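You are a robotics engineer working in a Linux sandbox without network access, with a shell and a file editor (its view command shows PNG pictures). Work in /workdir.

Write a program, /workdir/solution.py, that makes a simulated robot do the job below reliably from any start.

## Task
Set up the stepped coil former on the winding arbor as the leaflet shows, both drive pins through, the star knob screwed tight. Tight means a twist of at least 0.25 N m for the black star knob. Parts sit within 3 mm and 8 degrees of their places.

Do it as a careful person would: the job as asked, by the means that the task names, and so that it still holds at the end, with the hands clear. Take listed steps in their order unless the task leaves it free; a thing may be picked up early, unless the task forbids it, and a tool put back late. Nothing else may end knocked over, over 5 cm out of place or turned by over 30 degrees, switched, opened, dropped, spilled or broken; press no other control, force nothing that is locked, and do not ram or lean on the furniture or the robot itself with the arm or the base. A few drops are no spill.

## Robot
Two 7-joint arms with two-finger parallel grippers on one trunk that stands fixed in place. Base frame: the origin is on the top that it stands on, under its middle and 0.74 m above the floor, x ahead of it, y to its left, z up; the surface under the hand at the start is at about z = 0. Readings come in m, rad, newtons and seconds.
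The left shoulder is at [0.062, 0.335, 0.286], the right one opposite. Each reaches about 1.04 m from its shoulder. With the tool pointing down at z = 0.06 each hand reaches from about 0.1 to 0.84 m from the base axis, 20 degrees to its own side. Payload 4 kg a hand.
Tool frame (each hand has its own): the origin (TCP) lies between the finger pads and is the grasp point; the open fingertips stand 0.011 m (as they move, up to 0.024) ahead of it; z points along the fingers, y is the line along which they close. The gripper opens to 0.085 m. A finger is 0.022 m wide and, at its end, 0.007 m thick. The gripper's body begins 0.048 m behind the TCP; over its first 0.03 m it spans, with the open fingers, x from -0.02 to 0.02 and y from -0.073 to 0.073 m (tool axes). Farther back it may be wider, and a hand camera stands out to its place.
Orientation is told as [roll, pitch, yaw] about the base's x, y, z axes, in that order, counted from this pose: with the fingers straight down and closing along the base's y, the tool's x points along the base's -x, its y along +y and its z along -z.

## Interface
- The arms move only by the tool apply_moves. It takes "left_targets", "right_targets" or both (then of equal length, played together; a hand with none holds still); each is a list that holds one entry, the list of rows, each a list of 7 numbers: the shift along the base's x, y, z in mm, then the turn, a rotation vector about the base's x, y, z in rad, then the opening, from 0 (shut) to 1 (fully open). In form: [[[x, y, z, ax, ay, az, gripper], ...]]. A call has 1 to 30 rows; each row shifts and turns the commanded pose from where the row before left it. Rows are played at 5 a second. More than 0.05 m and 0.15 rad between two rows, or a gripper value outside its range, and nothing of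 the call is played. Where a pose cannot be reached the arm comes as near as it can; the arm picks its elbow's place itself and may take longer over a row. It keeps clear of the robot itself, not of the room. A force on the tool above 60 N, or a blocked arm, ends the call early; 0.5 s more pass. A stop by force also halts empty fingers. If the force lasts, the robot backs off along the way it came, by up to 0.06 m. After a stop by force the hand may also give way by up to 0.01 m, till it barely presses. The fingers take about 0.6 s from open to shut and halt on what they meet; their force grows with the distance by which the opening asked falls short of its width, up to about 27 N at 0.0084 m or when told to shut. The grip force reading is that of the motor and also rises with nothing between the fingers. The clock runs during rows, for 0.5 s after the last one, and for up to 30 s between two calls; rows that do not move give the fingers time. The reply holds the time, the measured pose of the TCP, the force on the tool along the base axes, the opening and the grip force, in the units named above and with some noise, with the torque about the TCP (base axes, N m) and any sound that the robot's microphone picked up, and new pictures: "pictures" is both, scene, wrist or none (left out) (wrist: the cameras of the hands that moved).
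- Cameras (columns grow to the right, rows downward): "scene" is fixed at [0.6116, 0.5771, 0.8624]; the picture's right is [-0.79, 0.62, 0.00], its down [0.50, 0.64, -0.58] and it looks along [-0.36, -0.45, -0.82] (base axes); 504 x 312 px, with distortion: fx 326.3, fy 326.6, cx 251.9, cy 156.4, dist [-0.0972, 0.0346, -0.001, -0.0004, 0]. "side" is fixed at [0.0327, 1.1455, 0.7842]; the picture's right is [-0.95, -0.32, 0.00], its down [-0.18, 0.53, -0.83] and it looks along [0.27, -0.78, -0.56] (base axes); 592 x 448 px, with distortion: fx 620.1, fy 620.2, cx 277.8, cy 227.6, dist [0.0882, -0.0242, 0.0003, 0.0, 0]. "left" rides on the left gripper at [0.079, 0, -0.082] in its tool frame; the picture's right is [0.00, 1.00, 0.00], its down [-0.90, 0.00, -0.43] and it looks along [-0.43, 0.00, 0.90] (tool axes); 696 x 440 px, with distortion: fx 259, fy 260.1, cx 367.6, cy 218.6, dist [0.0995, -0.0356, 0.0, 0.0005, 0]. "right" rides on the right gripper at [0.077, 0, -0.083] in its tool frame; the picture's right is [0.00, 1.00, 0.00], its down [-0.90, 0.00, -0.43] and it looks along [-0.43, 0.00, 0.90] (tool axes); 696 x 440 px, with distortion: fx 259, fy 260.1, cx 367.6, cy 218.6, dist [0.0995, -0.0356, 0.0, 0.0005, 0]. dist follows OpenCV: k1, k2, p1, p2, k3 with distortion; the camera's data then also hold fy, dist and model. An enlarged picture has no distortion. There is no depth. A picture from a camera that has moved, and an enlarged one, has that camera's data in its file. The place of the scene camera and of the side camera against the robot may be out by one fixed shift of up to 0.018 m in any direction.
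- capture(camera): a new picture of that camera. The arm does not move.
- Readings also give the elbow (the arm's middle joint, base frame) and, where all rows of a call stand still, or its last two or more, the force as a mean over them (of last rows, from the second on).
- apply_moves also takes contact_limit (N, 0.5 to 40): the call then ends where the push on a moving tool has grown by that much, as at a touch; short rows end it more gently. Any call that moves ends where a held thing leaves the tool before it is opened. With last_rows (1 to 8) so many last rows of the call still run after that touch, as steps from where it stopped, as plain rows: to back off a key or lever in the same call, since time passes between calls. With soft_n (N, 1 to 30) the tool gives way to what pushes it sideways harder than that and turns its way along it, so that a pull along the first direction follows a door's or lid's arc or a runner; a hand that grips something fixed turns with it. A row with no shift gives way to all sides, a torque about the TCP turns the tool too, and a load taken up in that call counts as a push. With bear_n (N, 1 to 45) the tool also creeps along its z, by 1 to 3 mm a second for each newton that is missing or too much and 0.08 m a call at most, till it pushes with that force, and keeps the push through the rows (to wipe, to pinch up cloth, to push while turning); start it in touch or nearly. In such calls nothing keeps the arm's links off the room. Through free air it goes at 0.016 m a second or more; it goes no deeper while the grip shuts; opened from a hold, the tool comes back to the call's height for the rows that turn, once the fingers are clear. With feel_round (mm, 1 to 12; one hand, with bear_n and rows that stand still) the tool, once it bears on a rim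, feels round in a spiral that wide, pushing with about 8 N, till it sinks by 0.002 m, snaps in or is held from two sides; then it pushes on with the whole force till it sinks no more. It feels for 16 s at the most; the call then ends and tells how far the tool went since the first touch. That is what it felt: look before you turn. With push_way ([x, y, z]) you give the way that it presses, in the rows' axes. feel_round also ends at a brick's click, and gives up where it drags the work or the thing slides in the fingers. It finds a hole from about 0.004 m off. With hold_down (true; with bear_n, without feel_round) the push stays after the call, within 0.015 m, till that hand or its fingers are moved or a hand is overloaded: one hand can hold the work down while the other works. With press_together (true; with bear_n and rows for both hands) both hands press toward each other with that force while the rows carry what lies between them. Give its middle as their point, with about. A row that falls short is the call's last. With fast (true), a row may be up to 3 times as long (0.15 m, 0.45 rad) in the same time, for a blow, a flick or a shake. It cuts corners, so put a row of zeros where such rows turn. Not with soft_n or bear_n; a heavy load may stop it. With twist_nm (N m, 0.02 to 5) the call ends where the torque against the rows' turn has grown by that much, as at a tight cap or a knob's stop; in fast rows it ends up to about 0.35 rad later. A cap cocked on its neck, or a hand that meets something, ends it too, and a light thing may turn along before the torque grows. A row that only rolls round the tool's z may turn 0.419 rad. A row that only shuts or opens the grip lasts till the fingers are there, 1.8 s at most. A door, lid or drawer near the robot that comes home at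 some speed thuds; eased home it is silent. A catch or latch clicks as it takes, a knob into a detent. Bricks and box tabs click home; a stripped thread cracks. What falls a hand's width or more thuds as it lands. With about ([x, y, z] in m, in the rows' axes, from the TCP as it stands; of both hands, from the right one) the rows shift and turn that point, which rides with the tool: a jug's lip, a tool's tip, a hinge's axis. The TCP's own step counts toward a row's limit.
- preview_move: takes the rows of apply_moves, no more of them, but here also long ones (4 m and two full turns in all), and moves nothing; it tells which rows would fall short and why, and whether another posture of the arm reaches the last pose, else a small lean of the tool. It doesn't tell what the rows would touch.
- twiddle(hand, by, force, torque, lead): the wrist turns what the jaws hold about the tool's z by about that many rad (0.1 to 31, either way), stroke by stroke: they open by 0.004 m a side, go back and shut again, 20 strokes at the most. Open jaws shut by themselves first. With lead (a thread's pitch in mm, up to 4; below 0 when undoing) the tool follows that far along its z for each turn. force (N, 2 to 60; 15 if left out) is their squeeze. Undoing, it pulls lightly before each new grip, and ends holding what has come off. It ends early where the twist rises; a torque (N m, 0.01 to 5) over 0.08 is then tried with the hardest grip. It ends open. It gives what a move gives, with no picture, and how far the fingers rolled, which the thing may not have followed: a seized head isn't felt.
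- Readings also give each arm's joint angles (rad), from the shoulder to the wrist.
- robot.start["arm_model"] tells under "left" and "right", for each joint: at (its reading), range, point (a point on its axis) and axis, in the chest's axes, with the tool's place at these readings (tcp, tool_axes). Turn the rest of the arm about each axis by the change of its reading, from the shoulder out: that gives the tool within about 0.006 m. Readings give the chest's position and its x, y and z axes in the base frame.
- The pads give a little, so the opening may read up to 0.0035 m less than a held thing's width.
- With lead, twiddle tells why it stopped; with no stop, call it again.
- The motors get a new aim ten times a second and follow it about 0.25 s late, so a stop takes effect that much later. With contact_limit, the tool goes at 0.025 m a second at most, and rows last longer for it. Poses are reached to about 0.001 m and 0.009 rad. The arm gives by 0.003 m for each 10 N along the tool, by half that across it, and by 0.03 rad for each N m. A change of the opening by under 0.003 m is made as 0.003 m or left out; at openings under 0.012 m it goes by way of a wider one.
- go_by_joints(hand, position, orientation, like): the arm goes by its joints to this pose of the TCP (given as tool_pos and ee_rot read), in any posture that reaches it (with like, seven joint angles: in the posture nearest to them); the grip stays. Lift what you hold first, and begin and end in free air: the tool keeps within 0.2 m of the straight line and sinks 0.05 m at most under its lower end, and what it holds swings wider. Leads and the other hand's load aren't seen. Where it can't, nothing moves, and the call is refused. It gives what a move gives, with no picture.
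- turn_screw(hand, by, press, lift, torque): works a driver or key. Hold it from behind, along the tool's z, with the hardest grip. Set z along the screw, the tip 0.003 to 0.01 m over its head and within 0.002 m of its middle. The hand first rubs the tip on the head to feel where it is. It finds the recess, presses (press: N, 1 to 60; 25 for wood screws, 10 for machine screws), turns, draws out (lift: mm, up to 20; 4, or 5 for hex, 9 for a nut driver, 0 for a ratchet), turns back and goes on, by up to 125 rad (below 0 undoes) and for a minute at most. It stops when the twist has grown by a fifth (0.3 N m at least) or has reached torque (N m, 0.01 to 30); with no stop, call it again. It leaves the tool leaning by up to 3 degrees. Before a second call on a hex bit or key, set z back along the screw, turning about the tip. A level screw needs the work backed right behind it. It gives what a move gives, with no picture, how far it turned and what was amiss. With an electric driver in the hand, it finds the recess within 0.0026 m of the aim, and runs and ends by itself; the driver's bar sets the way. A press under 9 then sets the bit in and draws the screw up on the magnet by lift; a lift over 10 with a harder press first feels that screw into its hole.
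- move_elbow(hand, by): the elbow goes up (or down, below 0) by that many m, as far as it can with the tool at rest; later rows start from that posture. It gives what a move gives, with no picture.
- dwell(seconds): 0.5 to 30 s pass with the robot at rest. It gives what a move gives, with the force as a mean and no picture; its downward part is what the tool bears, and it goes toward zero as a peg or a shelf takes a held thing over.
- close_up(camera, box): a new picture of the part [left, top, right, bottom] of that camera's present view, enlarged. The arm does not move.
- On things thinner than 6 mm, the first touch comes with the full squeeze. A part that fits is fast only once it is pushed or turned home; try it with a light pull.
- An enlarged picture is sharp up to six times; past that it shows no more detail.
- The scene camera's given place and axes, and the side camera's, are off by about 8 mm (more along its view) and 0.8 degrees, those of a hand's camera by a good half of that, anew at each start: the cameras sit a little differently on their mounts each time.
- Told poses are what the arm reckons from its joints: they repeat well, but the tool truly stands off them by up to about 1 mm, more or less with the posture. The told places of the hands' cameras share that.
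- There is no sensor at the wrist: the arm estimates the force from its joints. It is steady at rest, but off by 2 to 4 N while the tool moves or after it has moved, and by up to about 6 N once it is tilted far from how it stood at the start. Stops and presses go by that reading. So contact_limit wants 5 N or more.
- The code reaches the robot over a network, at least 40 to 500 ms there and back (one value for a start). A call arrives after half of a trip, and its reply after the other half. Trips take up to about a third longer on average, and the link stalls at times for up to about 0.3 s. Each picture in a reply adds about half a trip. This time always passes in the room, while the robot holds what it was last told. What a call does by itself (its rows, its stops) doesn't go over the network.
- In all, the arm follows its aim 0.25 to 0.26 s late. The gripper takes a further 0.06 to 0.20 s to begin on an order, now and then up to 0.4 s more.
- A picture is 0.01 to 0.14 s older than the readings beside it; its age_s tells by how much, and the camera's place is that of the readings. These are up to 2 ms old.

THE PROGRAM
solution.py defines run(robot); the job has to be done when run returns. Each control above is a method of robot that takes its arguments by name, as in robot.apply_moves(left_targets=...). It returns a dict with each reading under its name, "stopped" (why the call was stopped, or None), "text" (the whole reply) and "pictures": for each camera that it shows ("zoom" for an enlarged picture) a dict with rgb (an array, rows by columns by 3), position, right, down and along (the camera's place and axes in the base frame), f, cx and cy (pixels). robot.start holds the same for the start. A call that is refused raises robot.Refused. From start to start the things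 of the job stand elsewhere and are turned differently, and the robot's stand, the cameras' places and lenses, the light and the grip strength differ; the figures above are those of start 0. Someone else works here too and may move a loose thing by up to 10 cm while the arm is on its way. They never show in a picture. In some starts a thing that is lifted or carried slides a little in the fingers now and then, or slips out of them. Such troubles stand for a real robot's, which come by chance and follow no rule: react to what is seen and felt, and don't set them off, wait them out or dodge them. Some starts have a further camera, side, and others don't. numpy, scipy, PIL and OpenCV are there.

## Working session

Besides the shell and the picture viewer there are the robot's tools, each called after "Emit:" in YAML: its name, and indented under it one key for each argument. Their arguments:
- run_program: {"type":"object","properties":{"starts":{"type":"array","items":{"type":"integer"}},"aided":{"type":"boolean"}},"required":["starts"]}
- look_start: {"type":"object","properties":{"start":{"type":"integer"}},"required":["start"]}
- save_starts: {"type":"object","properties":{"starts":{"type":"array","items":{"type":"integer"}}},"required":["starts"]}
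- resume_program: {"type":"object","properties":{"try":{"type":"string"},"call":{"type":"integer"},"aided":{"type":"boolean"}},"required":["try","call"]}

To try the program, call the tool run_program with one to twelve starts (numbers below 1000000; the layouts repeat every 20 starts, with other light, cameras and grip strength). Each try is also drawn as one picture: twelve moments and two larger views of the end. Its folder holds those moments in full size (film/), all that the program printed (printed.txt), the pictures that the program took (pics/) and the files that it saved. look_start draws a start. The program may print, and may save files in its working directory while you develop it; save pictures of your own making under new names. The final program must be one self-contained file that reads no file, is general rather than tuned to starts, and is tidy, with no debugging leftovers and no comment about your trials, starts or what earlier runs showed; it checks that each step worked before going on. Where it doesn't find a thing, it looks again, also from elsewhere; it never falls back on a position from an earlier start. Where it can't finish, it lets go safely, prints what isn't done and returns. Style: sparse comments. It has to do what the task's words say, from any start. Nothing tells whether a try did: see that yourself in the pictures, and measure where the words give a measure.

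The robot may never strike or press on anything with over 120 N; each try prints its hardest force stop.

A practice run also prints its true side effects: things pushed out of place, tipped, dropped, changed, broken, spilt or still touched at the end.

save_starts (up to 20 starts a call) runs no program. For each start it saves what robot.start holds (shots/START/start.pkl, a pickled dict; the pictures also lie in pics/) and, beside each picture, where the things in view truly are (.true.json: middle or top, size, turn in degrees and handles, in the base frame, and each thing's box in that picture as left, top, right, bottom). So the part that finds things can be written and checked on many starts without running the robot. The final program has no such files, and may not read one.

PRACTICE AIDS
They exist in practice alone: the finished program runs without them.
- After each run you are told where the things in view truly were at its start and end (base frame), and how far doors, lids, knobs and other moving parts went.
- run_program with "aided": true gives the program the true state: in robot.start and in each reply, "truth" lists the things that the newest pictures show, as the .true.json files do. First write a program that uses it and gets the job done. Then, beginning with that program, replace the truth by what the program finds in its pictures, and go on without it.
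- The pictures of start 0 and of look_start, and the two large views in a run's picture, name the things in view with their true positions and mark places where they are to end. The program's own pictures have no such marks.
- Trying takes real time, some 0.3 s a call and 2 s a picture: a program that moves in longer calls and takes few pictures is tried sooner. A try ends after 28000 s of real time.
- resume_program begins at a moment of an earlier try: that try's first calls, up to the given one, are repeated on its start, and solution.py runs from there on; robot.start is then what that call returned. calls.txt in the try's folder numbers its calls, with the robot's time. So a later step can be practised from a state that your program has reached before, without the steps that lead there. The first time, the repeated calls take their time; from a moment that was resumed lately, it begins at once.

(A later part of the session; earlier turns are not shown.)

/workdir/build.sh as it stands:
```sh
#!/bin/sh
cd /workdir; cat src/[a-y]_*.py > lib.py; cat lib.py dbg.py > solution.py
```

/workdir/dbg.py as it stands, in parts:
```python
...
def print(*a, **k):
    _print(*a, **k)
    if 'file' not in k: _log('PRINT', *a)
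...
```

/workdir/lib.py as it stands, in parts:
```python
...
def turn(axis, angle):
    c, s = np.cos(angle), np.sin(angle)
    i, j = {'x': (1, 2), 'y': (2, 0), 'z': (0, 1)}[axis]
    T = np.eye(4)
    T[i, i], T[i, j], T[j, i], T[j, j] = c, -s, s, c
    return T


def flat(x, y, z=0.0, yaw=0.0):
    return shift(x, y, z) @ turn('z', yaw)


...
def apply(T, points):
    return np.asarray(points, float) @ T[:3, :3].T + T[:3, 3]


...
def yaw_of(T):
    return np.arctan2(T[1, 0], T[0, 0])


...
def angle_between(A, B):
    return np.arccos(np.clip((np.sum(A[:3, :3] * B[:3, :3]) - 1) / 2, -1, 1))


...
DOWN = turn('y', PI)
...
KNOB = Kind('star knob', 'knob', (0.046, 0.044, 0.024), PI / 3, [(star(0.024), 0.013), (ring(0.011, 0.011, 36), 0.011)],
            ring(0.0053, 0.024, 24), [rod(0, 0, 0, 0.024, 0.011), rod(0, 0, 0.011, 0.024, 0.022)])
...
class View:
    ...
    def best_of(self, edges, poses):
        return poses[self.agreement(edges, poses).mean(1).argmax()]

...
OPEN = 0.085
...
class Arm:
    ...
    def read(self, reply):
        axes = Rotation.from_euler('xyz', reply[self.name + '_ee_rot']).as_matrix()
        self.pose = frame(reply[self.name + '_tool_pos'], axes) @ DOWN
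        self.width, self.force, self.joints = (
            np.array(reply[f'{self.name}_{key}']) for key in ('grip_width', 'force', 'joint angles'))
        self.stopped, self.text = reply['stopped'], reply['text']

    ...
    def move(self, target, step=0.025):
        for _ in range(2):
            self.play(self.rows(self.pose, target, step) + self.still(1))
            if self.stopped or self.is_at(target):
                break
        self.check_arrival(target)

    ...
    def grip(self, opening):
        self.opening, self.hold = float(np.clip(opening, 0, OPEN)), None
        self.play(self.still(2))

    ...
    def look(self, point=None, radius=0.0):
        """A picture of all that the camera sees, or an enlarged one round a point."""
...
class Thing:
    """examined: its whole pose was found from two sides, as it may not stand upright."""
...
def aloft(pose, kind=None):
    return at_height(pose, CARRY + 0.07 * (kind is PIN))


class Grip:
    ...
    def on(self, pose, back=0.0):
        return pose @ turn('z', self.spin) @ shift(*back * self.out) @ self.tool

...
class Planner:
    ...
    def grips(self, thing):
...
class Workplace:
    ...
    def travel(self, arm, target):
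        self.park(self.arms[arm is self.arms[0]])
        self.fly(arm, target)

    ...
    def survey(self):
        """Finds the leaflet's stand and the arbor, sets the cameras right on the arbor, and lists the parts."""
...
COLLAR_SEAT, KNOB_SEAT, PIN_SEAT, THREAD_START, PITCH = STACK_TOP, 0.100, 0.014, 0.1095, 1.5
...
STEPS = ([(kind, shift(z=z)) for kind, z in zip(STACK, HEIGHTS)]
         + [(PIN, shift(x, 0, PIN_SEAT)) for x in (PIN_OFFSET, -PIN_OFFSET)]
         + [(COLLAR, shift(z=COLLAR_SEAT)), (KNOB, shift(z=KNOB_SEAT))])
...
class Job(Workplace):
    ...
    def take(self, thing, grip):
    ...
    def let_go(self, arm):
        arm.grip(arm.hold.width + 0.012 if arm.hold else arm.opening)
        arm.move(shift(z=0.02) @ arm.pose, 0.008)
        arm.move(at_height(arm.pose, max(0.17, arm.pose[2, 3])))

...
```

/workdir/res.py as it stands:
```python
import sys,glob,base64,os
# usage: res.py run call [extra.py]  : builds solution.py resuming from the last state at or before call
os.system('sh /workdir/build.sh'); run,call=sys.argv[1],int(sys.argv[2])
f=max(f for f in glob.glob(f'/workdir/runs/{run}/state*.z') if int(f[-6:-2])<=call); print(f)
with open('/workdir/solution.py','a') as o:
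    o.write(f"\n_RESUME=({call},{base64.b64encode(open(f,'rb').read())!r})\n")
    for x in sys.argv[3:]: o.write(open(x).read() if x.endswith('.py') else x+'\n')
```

Emit:
resume_program:
  try: "027_start100"
  call: 433
  aided: true

```text
start 100: the program ran to its end; ended at 1029 s after 70 calls; force stops 0; side effects: none; picture: runs/033_start100/film.png
truly, at the start (base frame, m): large cheek plate middle [0.272, 0.289, 0.019], turned -98.0 degrees; large former block middle [0.396, -0.366, 0.007], turned 13.0 degrees; large cheek plate middle [0.382, 0.419, 0.019], turned -98.0 degrees; medium former block middle [0.459, 0.095, 0.007], turned 86.0 degrees; medium cheek plate middle [0.293, 0.432, 0.019], turned -98.0 degrees; small former block middle [0.098, -0.048, 0.007], turned 48.0 degrees; small cheek plate middle [0.361, 0.276, 0.019], turned -98.0 degrees; red-headed drive pin middle [0.4, -0.063, 0.046], turned -90.0 degrees; red-headed drive pin middle [0.4, -0.107, 0.046], turned -90.0 degrees; brass collar middle [0.18, 0.191, 0.008], turned 162.0 degrees; black star knob middle [0.074, -0.204, 0.012], turned 130.0 degrees; winding arbor middle [0.32, 0.09, 0.058], turned -90.0 degrees; coil former leaflet middle [0.608, 0.044, 0.133], turned -95.0 degrees; small black-ended wire reel middle [0.66, 0.62, 0.04], turned -90.0 degrees; small blue-ended wire reel middle [0.645, 0.52, 0.031], turned -90.0 degrees; ribbed plywood board middle [0.327, 0.354, 0.008], turned -98.0 degrees
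truly, at the end (base frame, m): large cheek plate middle [0.322, 0.089, 0.024], turned -94.0 degrees; large former block middle [0.322, 0.089, 0.034], turned 85.0 degrees; large cheek plate middle [0.322, 0.089, 0.043], turned 86.0 degrees; medium former block middle [0.322, 0.089, 0.053], turned 86.0 degrees; medium cheek plate middle [0.322, 0.089, 0.062], turned 86.0 degrees; small former block middle [0.322, 0.089, 0.072], turned -93.0 degrees; small cheek plate middle [0.322, 0.089, 0.081], turned -94.0 degrees; red-headed drive pin middle [0.324, 0.11, 0.056], turned -125.0 degrees; red-headed drive pin middle [0.321, 0.068, 0.056], turned -34.0 degrees; brass collar middle [0.322, 0.089, 0.092], turned 158.0 degrees; black star knob middle [0.322, 0.089, 0.112], turned -16.0 degrees; winding arbor middle [0.322, 0.089, 0.058], turned -94.0 degrees; coil former leaflet middle [0.608, 0.044, 0.133], turned -95.0 degrees; ribbed plywood board middle [0.327, 0.354, 0.008], turned -98.0 degrees
before [2.0, -90.0]
free [-0.25, 0.24, 0.06]
gripped [2.0, -90.0] [0.0, 0.45, 0.22] 0.044 34.1
3 59.9 [0.0, -90.0] [-0.01, 0.45, 0.44, 0.35] 0.31 0.044
7 56.3 [-3.0, -90.0] [0.23, 0.17, 0.54, 0.13] 0.27 0.044
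11 52.9 [-5.0, -90.0] [0.3, 0.54, 0.65, 0.29] 0.45 0.044
15 49.6 [-7.0, -91.0] [0.25, 0.64, 0.0, 0.15] 0.26 0.044
19 46.3 [-8.0, -91.0] [0.58, 0.28, 0.12, 0.14] 0.28 0.0436
23 42.4 [-9.0, -91.0] [0.33, 0.11, 0.06, 0.25] 0.19 0.0436
27 38.8 [-9.0, -91.0] [0.36, 0.29, 0.11, 0.28] 0.26 0.0428
31 35.6 [-10.0, -92.0] [0.14, 0.14, 0.36, 0.05] 0.17 0.0428
35 32.3 [-13.0, -92.0] [0.07, 0.73, 0.15, 0.34] 0.32 0.0424
39 28.6 [-16.0, -94.0] [0.1, 0.01, 0.4, 0.65] 0.29 0.0424
after [-16.0, -94.0]
```

```bash
cd /workdir; cat > x_tq2.py <<'EOF'
def _test(robot):
    job = Job(robot); job.survey(); b = job.bench; b.mounted = list(STEPS[:10]); b.things = []
    a = job.arms[0]
    def knob():
        v = a.look(apply(b.arbor, (0, 0, .12)), .05)
        return [t['yaw'] for t in _S['truth'] if 'knob' in t['name'] or 'arbor' in t['name']]
    def roll(x, n=1, **k):
        r = robot.apply_moves(right_targets=[[[0, 0, 0, 0, 0, -x, a.opening / OPEN]] * n + [[0] * 6 + [a.opening / OPEN]]], pictures='none', **k); a.read(r); return r['right_wrist_torque'][2]
    job.travel(a, flat(*b.arbor[:2, 3], .21, -1.57) @ DOWN); a.grip(OPEN); print('before', knob(), [t for t in _S['truth'] if 'knob' in t['name']])
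    th = Thing(KNOB, flat(*b.arbor[:2, 3], KNOB_SEAT), np.inf, True); v = a.look(th.place, .05)
    th.pose = v.best_of(KNOB.edges, np.array([th.pose @ turn('z', x) for x in np.arange(0, 1.05, .02)])); b.things = [th]
    g = min((c for c in job.planner.grips(th) if c[1].arm is a and c[1].mounts), key=lambda c: c[0] + angle_between(c[1].on(th.pose), a.pose))[1]; g.opening = g.width + .02
    a.move(aloft(g.on(th.pose)))
    print('rest', [robot.dwell(seconds=.5)['right_wrist_torque'][2] for _ in range(10)])
    print('roll+', [roll(.015) for _ in range(16)]); print('roll-', [roll(-.015) for _ in range(16)])
    for tq in (.04, .08, .15, .25):
        roll(.02, 20, twist_nm=tq); print('free twist', tq, a.stopped); a.move(aloft(g.on(th.pose)))
    job.take(th, g); a.hold = None
    print('gripped', knob(), [robot.dwell(seconds=.5)['right_wrist_torque'][2] for _ in range(6)])
    roll(-.04, 25); print('undone', knob(), f'{np.degrees(yaw_of(a.pose)):.1f}')
    for i in range(18):
        rec = [roll(.0087) for _ in range(8)]; k = knob()
        print(f'{np.degrees(yaw_of(a.pose)):.1f}', k, f'{np.mean(rec):.2f} +- {np.std(rec)/2.7:.2f}', a.width, a.force)
        if abs(k[1] + 90) > 3: break
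    a.grip(.06); job.let_go(a); print('after', knob())
EOF
python res.py 027_start100 433 x_tq2.py
```

```text
/workdir/runs/027_start100/state0372.z
```

Emit:
resume_program:
  try: "027_start100"
  call: 433
  aided: true

```text
start 100: the program ran to its end; ended at 1200 s after 219 calls; force stops 0; side effects: none; picture: runs/034_start100/film.png
truly, at the start (base frame, m): large cheek plate middle [0.272, 0.289, 0.019], turned -98.0 degrees; large former block middle [0.396, -0.366, 0.007], turned 13.0 degrees; large cheek plate middle [0.382, 0.419, 0.019], turned -98.0 degrees; medium former block middle [0.459, 0.095, 0.007], turned 86.0 degrees; medium cheek plate middle [0.293, 0.432, 0.019], turned -98.0 degrees; small former block middle [0.098, -0.048, 0.007], turned 48.0 degrees; small cheek plate middle [0.361, 0.276, 0.019], turned -98.0 degrees; red-headed drive pin middle [0.4, -0.063, 0.046], turned -90.0 degrees; red-headed drive pin middle [0.4, -0.107, 0.046], turned -90.0 degrees; brass collar middle [0.18, 0.191, 0.008], turned 162.0 degrees; black star knob middle [0.074, -0.204, 0.012], turned 130.0 degrees; winding arbor middle [0.32, 0.09, 0.058], turned -90.0 degrees; coil former leaflet middle [0.608, 0.044, 0.133], turned -95.0 degrees; small black-ended wire reel middle [0.66, 0.62, 0.04], turned -90.0 degrees; small blue-ended wire reel middle [0.645, 0.52, 0.031], turned -90.0 degrees; ribbed plywood board middle [0.327, 0.354, 0.008], turned -98.0 degrees
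truly, at the end (base frame, m): large cheek plate middle [0.321, 0.091, 0.024], turned -94.0 degrees; large former block middle [0.321, 0.09, 0.034], turned 85.0 degrees; large cheek plate middle [0.321, 0.09, 0.043], turned 86.0 degrees; medium former block middle [0.321, 0.09, 0.053], turned 86.0 degrees; medium cheek plate middle [0.321, 0.091, 0.062], turned 86.0 degrees; small former block middle [0.321, 0.091, 0.072], turned -94.0 degrees; small cheek plate middle [0.321, 0.091, 0.081], turned -94.0 degrees; red-headed drive pin middle [0.323, 0.112, 0.056], turned -125.0 degrees; brass collar middle [0.321, 0.09, 0.092], turned 157.0 degrees; black star knob middle [0.321, 0.09, 0.112], turned -2.0 degrees; winding arbor middle [0.321, 0.09, 0.058], turned -94.0 degrees; coil former leaflet middle [0.608, 0.044, 0.133], turned -95.0 degrees; ribbed plywood board middle [0.327, 0.354, 0.008], turned -98.0 degrees
before [2.0, -90.0] [{'name': 'black star knob', 'centre': [0.32, 0.09, 0.112], 'size': [0.044, 0.044, 0.024], 'yaw': 2.0, 'tilt': 0, 'foot_top_z': [0.1, 0.124]}]
rest [0.04, 0.05, 0.04, 0.03, 0.04, 0.04, 0.04, 0.04, 0.04, 0.04]
roll+ [0.1, 0.1, 0.18, 0.09, 0.04, 0.02, 0.08, 0.04, 0.0, 0.14, -0.01, 0.05, 0.09, 0.07, 0.04, 0.12]
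roll- [0.13, 0.13, 0.1, 0.12, 0.16, 0.21, 0.16, 0.06, 0.02, -0.03, 0.0, -0.03, 0.01, 0.05, 0.11, 0.11]
free twist 0.04 stopped in row 4 (right hand): the torque grew by the amount asked; the commanded pose is now the measured one
free twist 0.08 stopped in row 3 (right hand): the torque grew by the amount asked; the commanded pose is now the measured one
free twist 0.15 stopped in row 9 (right hand): the torque grew by the amount asked; the commanded pose is now the measured one
free twist 0.25 None
gripped [2.0, -90.0] [0.1, -0.05, -0.37, -0.43, 0.23, 0.51]
undone [60.0, -90.0] 120.0
116.2 [56.0, -90.0] -0.09 +- 0.01 0.044 [-0.8  0.   1.7]
112.4 [52.0, -90.0] -0.04 +- 0.01 0.044 [0.3 0.  1.7]
108.3 [48.0, -90.0] 0.11 +- 0.03 0.044 [0.6 0.  2.1]
104.4 [44.0, -90.0] 0.18 +- 0.01 0.044 [-1.   0.1  2.1]
100.5 [40.0, -90.0] 0.24 +- 0.02 0.044 [-0.5  0.4  2.5]
96.6 [36.0, -90.0] 0.22 +- 0.01 0.044 [-0.6  0.   2.5]
92.5 [32.0, -90.0] 0.21 +- 0.01 0.044 [-0.6 -0.8  1.7]
88.5 [28.0, -90.0] 0.11 +- 0.03 0.044 [ 0.6 -0.6  1.5]
84.5 [24.0, -90.0] 0.06 +- 0.03 0.044 [ 0.5 -1.3  1.8]
80.6 [20.0, -90.0] 0.06 +- 0.05 0.044 [ 0.4 -1.1  1.4]
76.4 [16.0, -90.0] 0.14 +- 0.06 0.044 [-1.4 -0.2  0.9]
72.4 [12.0, -90.0] 0.27 +- 0.07 0.044 [-0.4 -0.4  2.8]
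68.4 [9.0, -90.0] 0.18 +- 0.08 0.044 [-1.4 -0.6  1.1]
64.3 [5.0, -91.0] 0.23 +- 0.08 0.044 [ 0.   0.8 -1. ]
60.9 [2.0, -92.0] 0.32 +- 0.06 0.044 [ 0.   0.9 -2.7]
56.6 [-2.0, -94.0] 0.16 +- 0.06 0.044 [ 1.9 -0.3 -1. ]
after [-2.0, -94.0]
```

```bash
cd /workdir && sh build.sh; wc -l lib.py src/*.py; ls runs | tail -12
```

```text
  1737 lib.py
   312 src/a_geom.py
   260 src/b_vis.py
   142 src/c_arm.py
   262 src/d_bench.py
   253 src/e_plan.py
   171 src/f_work.py
   337 src/g_job.py
  3474 total
025_start45
026_start43
027_start100
027_start107
027_start119
028_start119
029_start119
030_start119
031_start100
032_start100
033_start100
034_start100
```

```bash
cd /workdir && cat src/g_job.py
```

```text
# ---------------------------------------------------------------- the job

COLLAR_SEAT, KNOB_SEAT, PIN_SEAT, THREAD_START, PITCH = STACK_TOP, 0.100, 0.014, 0.1095, 1.5
HEIGHTS = FLANGE + np.cumsum([0] + [kind.height for kind in STACK])
STEPS = ([(kind, shift(z=z)) for kind, z in zip(STACK, HEIGHTS)]
         + [(PIN, shift(x, 0, PIN_SEAT)) for x in (PIN_OFFSET, -PIN_OFFSET)]
         + [(COLLAR, shift(z=COLLAR_SEAT)), (KNOB, shift(z=KNOB_SEAT))])
ATTEMPTS = 16


def fit_in_hand(view, kind, tool):
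    """The pose of a held thing, which may have slid and swung between the pads, and the share of its edges met."""
    slack = (3 * MM, 1.5 * MM if kind is PIN else 0.5 * MM, 3 * MM, 0.015, 0.05, 0.3 if kind is KNOB else 0.01)
    first = fit([view], kind, view.tool @ inv(tool), slack, reach=2.5 * MM)
    if first[1] > 0.85:
        return first
    pivot = view.tool @ shift(z=0.015)
    slides = [pivot @ shift(x, 0, z) @ turn('y', a) @ inv(pivot) @ first[0] for x, z, a in itertools.product(
        np.arange(-0.012, 0.0121, 0.0015), np.arange(-0.009, 0.0151, 0.0015), np.arange(-0.4, 0.41, 0.025))]
    second = fit([view], kind, view.best_of(view.edges(kind, first[0]), np.array(slides)), slack)
    return second if second[1] > first[1] + 0.03 else first


def in_place(kind, pose, goal):
    turned = kind in STACK and abs(wrap(yaw_of(pose) - yaw_of(goal), PI)) > 0.1
    return np.linalg.norm(apply(pose - goal, kind.middle)) < 0.0025 and lean_of(pose) < 0.07 and not turned


class Job(Workplace):
    def plan(self, kind, goal, near):
        things = sorted(self.seek(kind), key=lambda thing: (not thing.examined, apart(thing.pose, near.pose if near else goal)))
        for thing in things:
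            for aim in (goal, None):
                if grip := self.planner.choose(thing, aim, near):
                    grip.mounts = aim is not None
                    return thing, grip
            if not thing.examined:
                raise Trouble(f'the {kind.name} needs a closer look', thing.place)
            if way := self.planner.shove(thing):
                raise Trouble(f'the {kind.name} had to be pushed clear', self.push(thing, *way))
        self.planner.shunned.clear()
        raise Trouble(f'the hands cannot get at the {kind.name}', things[0].place)

    def push(self, thing, arm, start, end):
        """Pushes a thing along with shut fingers, and tells where to."""
        self.planner.shunned.append((arm, start))
        self.travel(arm, aloft(start))
        arm.grip(0)
        arm.move(shift(z=0.03) @ start)
        arm.creep((start, 0.004))
        if arm.pose[2, 3] < start[2, 3] + 0.002:
            arm.creep((shift(z=MM * bool(arm.stopped)) @ end, 0.004))
        way = (arm.pose - start)[:3, 3] * (1, 1, 0)
        arm.move(shift(*-0.05 * way) @ shift(z=0.003) @ arm.pose)
        self.bench.things.remove(thing)
        return thing.place + 0.9 * way

    def approach(self, kind, goal):
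        """Brings a hand over a thing of this kind, with a grip that suits what the hand's camera shows."""
        near = None
        for _ in range(6):
            thing, grip = self.plan(kind, goal, near)
            arm, pose = grip.arm, grip.on(thing.pose)
            if arm is near and apart(arm.pose, pose) < 0.02 and angle_between(arm.pose, pose) < 0.3:
                arm.move(aloft(pose))
                if arm.reaches(pose):
                    return thing, grip
                self.planner.shunned.append((arm, pose))
            else:
                arm.opening, near = OPEN, arm
                self.travel(arm, aloft(pose))
                arm.grip(OPEN)
                self.bench.notice([arm.look()], thing.place, (0.16, 0.16))
        raise Trouble(f'no way was found to take the {kind.name}')

    def confirm(self, arm, thing):
        """Measures a thing once more from just above it."""
        kind, place, solids = thing.kind, thing.place, self.bench.solids(thing)
        if thing.examined:
            view = arm.look(apply(thing.pose, (0, 0, kind.height / 2)), kind.span / 2 + 0.02)
            slack = (MM, MM, MM, 0.01, 0.01, 0.01 if kind.period else 0)
            pose, share = fit([view], kind, thing.pose, slack, solids, 2 * MM, True)
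            middle = apply(pose, kind.middle)
            pose = shift(*view.along_ray(middle, place[2]) - middle) @ pose
        else:
            pose, share = measure(arm.look(place, kind.length / 2 + 0.02), kind, thing.pose, solids, 3 * MM)
        changed = angle_between(pose, thing.pose) > 0.12 or abs(lean_of(pose) - lean_of(thing.pose)) > 0.06
        if share < (0.35 if thing.examined else 0.62) or changed:
            raise Trouble(f'the {kind.name} does not lie as expected', place)
        thing.pose = pose

    def take(self, thing, grip):
        arm, kind, pose = grip.arm, thing.kind, grip.on(thing.pose)
        top = max(0.022, apply(thing.pose, kind.skin)[:, 2].max())
        back = (top + 0.012 - apply(pose, gripper_points(grip.opening))[:, 2].min()) / (grip.on(thing.pose, 1) - pose)[2, 3]
        arm.opening = grip.opening
        arm.move(grip.on(thing.pose, back))
        self.confirm(arm, thing)
        pose = grip.on(thing.pose, -grip.sink)
        arm.settle(grip.on(thing.pose, back), 0.6 * MM)
        arm.creep((pose, 0.004))
        if arm.pose[2, 3] > pose[2, 3] + 0.002 + grip.sink:
            self.planner.shunned.append((arm, pose))
            raise Trouble(f'the fingers met something on the way to the {kind.name}', thing.place)
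        if arm.stopped:
            arm.move(shift(z=MM) @ arm.pose)
        arm.grip(0)
        if abs(arm.width - grip.width) > 0.004:
            arm.grip(grip.opening)
            self.planner.shunned.append((arm, pose))
            raise Trouble(f'the fingers did not get the {kind.name}', thing.place)
        arm.hold = grip
        self.bench.things.remove(thing)

    def lift(self, arm, thing):
        """Draws what was just gripped clear of whatever it stands in or hangs on."""
        on_arbor = apart(thing.pose, self.bench.arbor) < 0.03
        rise = TIP + 0.005 - thing.pose[2, 3] if on_arbor else 0.045 if thing.kind is PIN else 0.015
        arm.creep((arm.hold.on(thing.pose, rise), 0.005), limit=12)
        if arm.stopped:
            arm.grip(arm.hold.opening)
            raise Trouble(f'the {thing.kind.name} does not come free', thing.place)

    def check_load(self, arm):
        """Sees how the held thing now sits in the fingers, and tells by how much that has changed."""
        grip, kind = arm.hold, arm.hold.kind
        view = arm.look(apply(arm.pose @ inv(grip.tool), (0, 0, kind.height / 2)), kind.span / 2 + 0.02)
        before = view.tool @ inv(grip.tool)
        pose, share = fit_in_hand(view, kind, grip.tool)
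        if share < 0.4:
            raise Trouble(f'the {kind.name} cannot be made out in the fingers')
        if kind is KNOB:
            pose = pose @ turn('z', -yaw_of(inv(before) @ pose))
        grip.tool = inv(pose) @ view.tool
        if kind is KNOB and (apart(grip.tool, np.eye(4)) > 0.0025 or lean_of(grip.tool @ DOWN) > 0.05):
            raise Trouble('the knob is off the axis of the hand')
        return np.linalg.norm((pose - before)[:3, 3]) + 0.05 * angle_between(pose, before)

    def sighting_pose(self, grip, seat):
        """A pose beside the arbor from which the camera sees it past the load."""
        arm, bench = grip.arm, self.bench
        hover = bench.arbor @ at_height(self.best_way(grip, seat), TIP + 0.02) @ grip.tool
        camera = hover @ arm.mount
        ray = camera[:3, :3] @ (0, -0.44, 1)
        away = (bench.arbor[:3, 3] - camera[:3, 3] - ray * (0.02 - camera[2, 3]) / ray[2])[:2]
        for part in (1, 0.75, 0.5, 0.3):
            pose = shift(*part * away) @ hover
            cost = self.planner.strain(arm, pose, grip.kind) + self.planner.crowding(arm, pose, [grip.width], bench.solids())
            if np.isfinite(cost) and clearance(apply(pose, grip.load()), bench.solids()) > 0.012:
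                return pose
        return hover

    def sight_arbor(self, arm, seat):
        """Measures load and arbor afresh."""
        bench, grip = self.bench, arm.hold
        for _ in range(3):
            self.travel(arm, self.sighting_pose(grip, seat))
            view = arm.look(apply(bench.arbor, (0, 0, 0.03)), 0.085)
            self.check_load(arm)
            screens = bench.on_arbor() + grip.kind.at(view.tool @ inv(grip.tool))
            pose, share = fit([view], ARBOR, bench.arbor, (3 * MM, 3 * MM, MM, 0, 0, 0), screens, 2.5 * MM)
            if share > 0.45:
                break
            bench.refind_arbor(arm.look())
        else:
            raise Trouble('the arbor cannot be made out')
        bench.arbor = pose
        if grip.kind is PIN:
            plate, share = fit([view], STACK[-1], pose @ shift(z=HEIGHTS[-2]), (MM, MM, 0.5 * MM, 0, 0, 0.03), screens)
            return flat(*plate[:2, 3], pose[2, 3], yaw_of(plate)) if share > 0.45 else pose
        return pose

    def best_way(self, grip, seat, near=None):
        """The seat, turned so that the arm is best placed there."""
        arm, goal = grip.arm, self.bench.arbor @ seat
        if grip.kind is KNOB:
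            postures = [(arm.posture(goal @ turn('z', a) @ grip.tool), a) for a in np.arange(0, 2 * PI, 0.1)]
            ways = cheapest([(abs(q[6] - 1.5 * arm.side), goal @ turn('z', a)) for q, a in postures if q is not None])
        else:
            ways = [self.planner.mounting(grip, goal, near=near)]
        if not ways or ways[0][1] is None:
            raise Trouble(f'the {grip.kind.name} sits too badly in the fingers')
        return inv(self.bench.arbor) @ ways[0][1]

    def thread_on(self, arm, seat):
        """Lowers the held thing over the arbor's shank, or a pin into its holes, as far as the fingers can follow."""
        grip, kind = arm.hold, arm.hold.kind
        mouth = STACK_TOP if kind is PIN else TIP

        def over(height):
            return shift(z=height - seat[2, 3]) @ goal @ grip.tool

        for _ in range(4):
            goal = self.sight_arbor(arm, seat) @ self.best_way(grip, seat, arm.pose)
            self.glide(arm, over(TIP + 0.012))
            for _ in range(3):
                arm.move(over(mouth + 0.005))
                if kind is PIN or self.check_load(arm) < MM:
                    break
            height = THREAD_START if kind is KNOB else seat[2, 3] + self.planner.drop(grip, goal)
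            if not np.isfinite(height) or not arm.reaches(end := over(height)):
                raise Trouble(f'the {arm.name} arm cannot reach the seat of the {kind.name}')
            arm.settle(over(mouth + 0.004))
            if kind in STACK:
                self.pass_shoulder(arm, over(SHANK_TOP), end)
            else:
                arm.creep((at_height(end, arm.pose[2, 3] - 0.009), 0.0015), (end, 0.004))
            if arm.pose[2, 3] < end[2, 3] + 0.0025:
                return goal
            arm.move(at_height(arm.pose, over(TIP + 0.012)[2, 3]), 0.01)
        raise Trouble(f'the {kind.name} does not go on')

    def pass_shoulder(self, arm, shoulder, end):
        """Goes down the thread, lines up once more over the square shank, and feels for it if it catches."""
        for height, step in ((0.008, 0.004), (0.004, 0.002), (0.0015, 0.002)):
            arm.creep((shift(z=height) @ shoulder, step))
            if arm.stopped:
                return
        arm.creep((at_height(shoulder, max(end[2, 3], shoulder[2, 3] - 0.004)), 0.001))
        if arm.stopped and arm.pose[2, 3] > shoulder[2, 3] - 0.002:
            arm.play(arm.still(2), bear_n=7, feel_round=2, push_way=[0, 0, -1])
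        if end[2, 3] + 0.001 < arm.pose[2, 3] < shoulder[2, 3] - 0.002:
            arm.creep((end, 0.004))

    def let_go(self, arm):
        arm.grip(arm.hold.width + 0.012 if arm.hold else arm.opening)
        arm.move(shift(z=0.02) @ arm.pose, 0.008)
        arm.move(at_height(arm.pose, max(0.17, arm.pose[2, 3])))

    def put_aside(self, arm, goal):
        """Sets the held thing down on the bench, as near to upright as the grip allows, and tells where."""
        grip = arm.hold
        spot = self.planner.free_spot(grip, goal)
        if spot is None:
            raise Trouble(f'there is no room to put the {grip.kind.name} down')
        self.travel(arm, shift(z=0.03) @ spot @ grip.tool)
        arm.creep((spot @ grip.tool, 0.004))
        arm.grip(grip.width + min(0.012, max(grip.gaps)))
        arm.move(arm.pose @ shift(z=-RETREAT), 0.005)
        return apply(spot, grip.kind.middle)

    def is_seated(self, arm, kind, goal):
        arm.grip(OPEN)
        view = arm.look(apply(goal, (0, 0, kind.height)), kind.length / 2 + 0.025)
        pose = goal
        if kind is KNOB:
            pose = view.best_of(kind.edges, np.array([goal @ turn('z', a) for a in np.arange(0, kind.period, 0.04)]))
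        pose, share = fit([view], kind, pose, (MM, MM, 4 * MM, 0.03, 0.03, 0.05 if kind.period else 0), self.bench.on_arbor())
        return share > 0.5 and in_place(kind, pose, goal)

    def twiddle(self, arm, by, torque):
        arm.hold = None
        arm.read(self.robot.twiddle(hand=arm.name, by=by, force=20, torque=torque, lead=PITCH))
        arm.opening = min(OPEN, float(arm.width))
        return bool(arm.stopped)

    def screw_down(self, arm):
        """Runs the knob down by half turns until it bears, then tightens it."""
        start, middle = arm.pose, self.bench.arbor[:3, 3]
        for _ in range(24):
            seated = self.twiddle(arm, 3.0, 0.15)
            arm.move(at_height(start, arm.pose[2, 3]))
            if seated:
                break
        else:
            raise Trouble('the knob does not come down', middle)
        if not self.twiddle(arm, 1.2, 0.38):
            raise Trouble('the knob does not get tight', middle)

    def install(self, kind, seat):
        bench = self.bench
        goal = bench.arbor @ seat
        if kind is not KNOB and any(in_place(kind, thing.pose, goal) for thing in bench.known(kind)):
            bench.things = [thing for thing in bench.things if not in_place(thing.kind, thing.pose, goal)]
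            return
        thing, grip = self.approach(kind, goal)
        self.take(thing, grip)
        arm = grip.arm
        if not (kind is KNOB and grip.mounts and apart(thing.pose, goal) < 0.003):
            self.lift(arm, thing)
            if not grip.mounts:
                raise Trouble(f'the {kind.name} had to be set down for a better grip', self.put_aside(arm, goal))
            goal = self.thread_on(arm, seat)
        if kind is KNOB:
            self.screw_down(arm)
        self.let_go(arm)
        if not self.is_seated(arm, kind, goal):
            raise Trouble(f'the {kind.name} is not on its seat', goal[:3, 3])

    def free_hands(self, goal):
        """Takes both hands up and sets down what they hold; tells where, if anything."""
        place = None
        for arm in self.arms:
            if arm.hold:
                place = self.put_aside(arm, goal)
            if arm.pose[2, 3] < CARRY - 0.01:
                arm.move(aloft(arm.pose), 0.012)
        return place

    def do_step(self, kind, seat):
        lost = None
        for _ in range(ATTEMPTS):
            try:
                put = self.free_hands(self.bench.arbor @ seat)
                place, lost = lost if put is None else put, None
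                if place is not None:
                    self.locate(kind, place)
                return self.install(kind, seat)
            except (Trouble, self.robot.Refused) as trouble:
                print(f'Trying again: {trouble}.')
                if getattr(trouble, 'place', None) is not None:
                    lost = trouble.place
        raise Trouble(f'the {kind.name} could not be put on')

    def build(self):
        self.survey()
        for kind, seat in STEPS[len(self.bench.mounted):]:
            self.planner.shunned, self.searched = [], []
            self.do_step(kind, seat)
            self.bench.mounted.append((kind, seat))


def run(robot):
    job = Job(robot)
    try:
        job.build()
        print('The coil former is set up and the knob is tight.')
    except (Trouble, robot.Refused) as trouble:
        print(f'Not done: {trouble}.')
    try:
        job.free_hands(None)
        for arm in job.arms:
            job.park(arm)
    except (Trouble, robot.Refused) as trouble:
        print(f'The hands are not withdrawn: {trouble}.')
```

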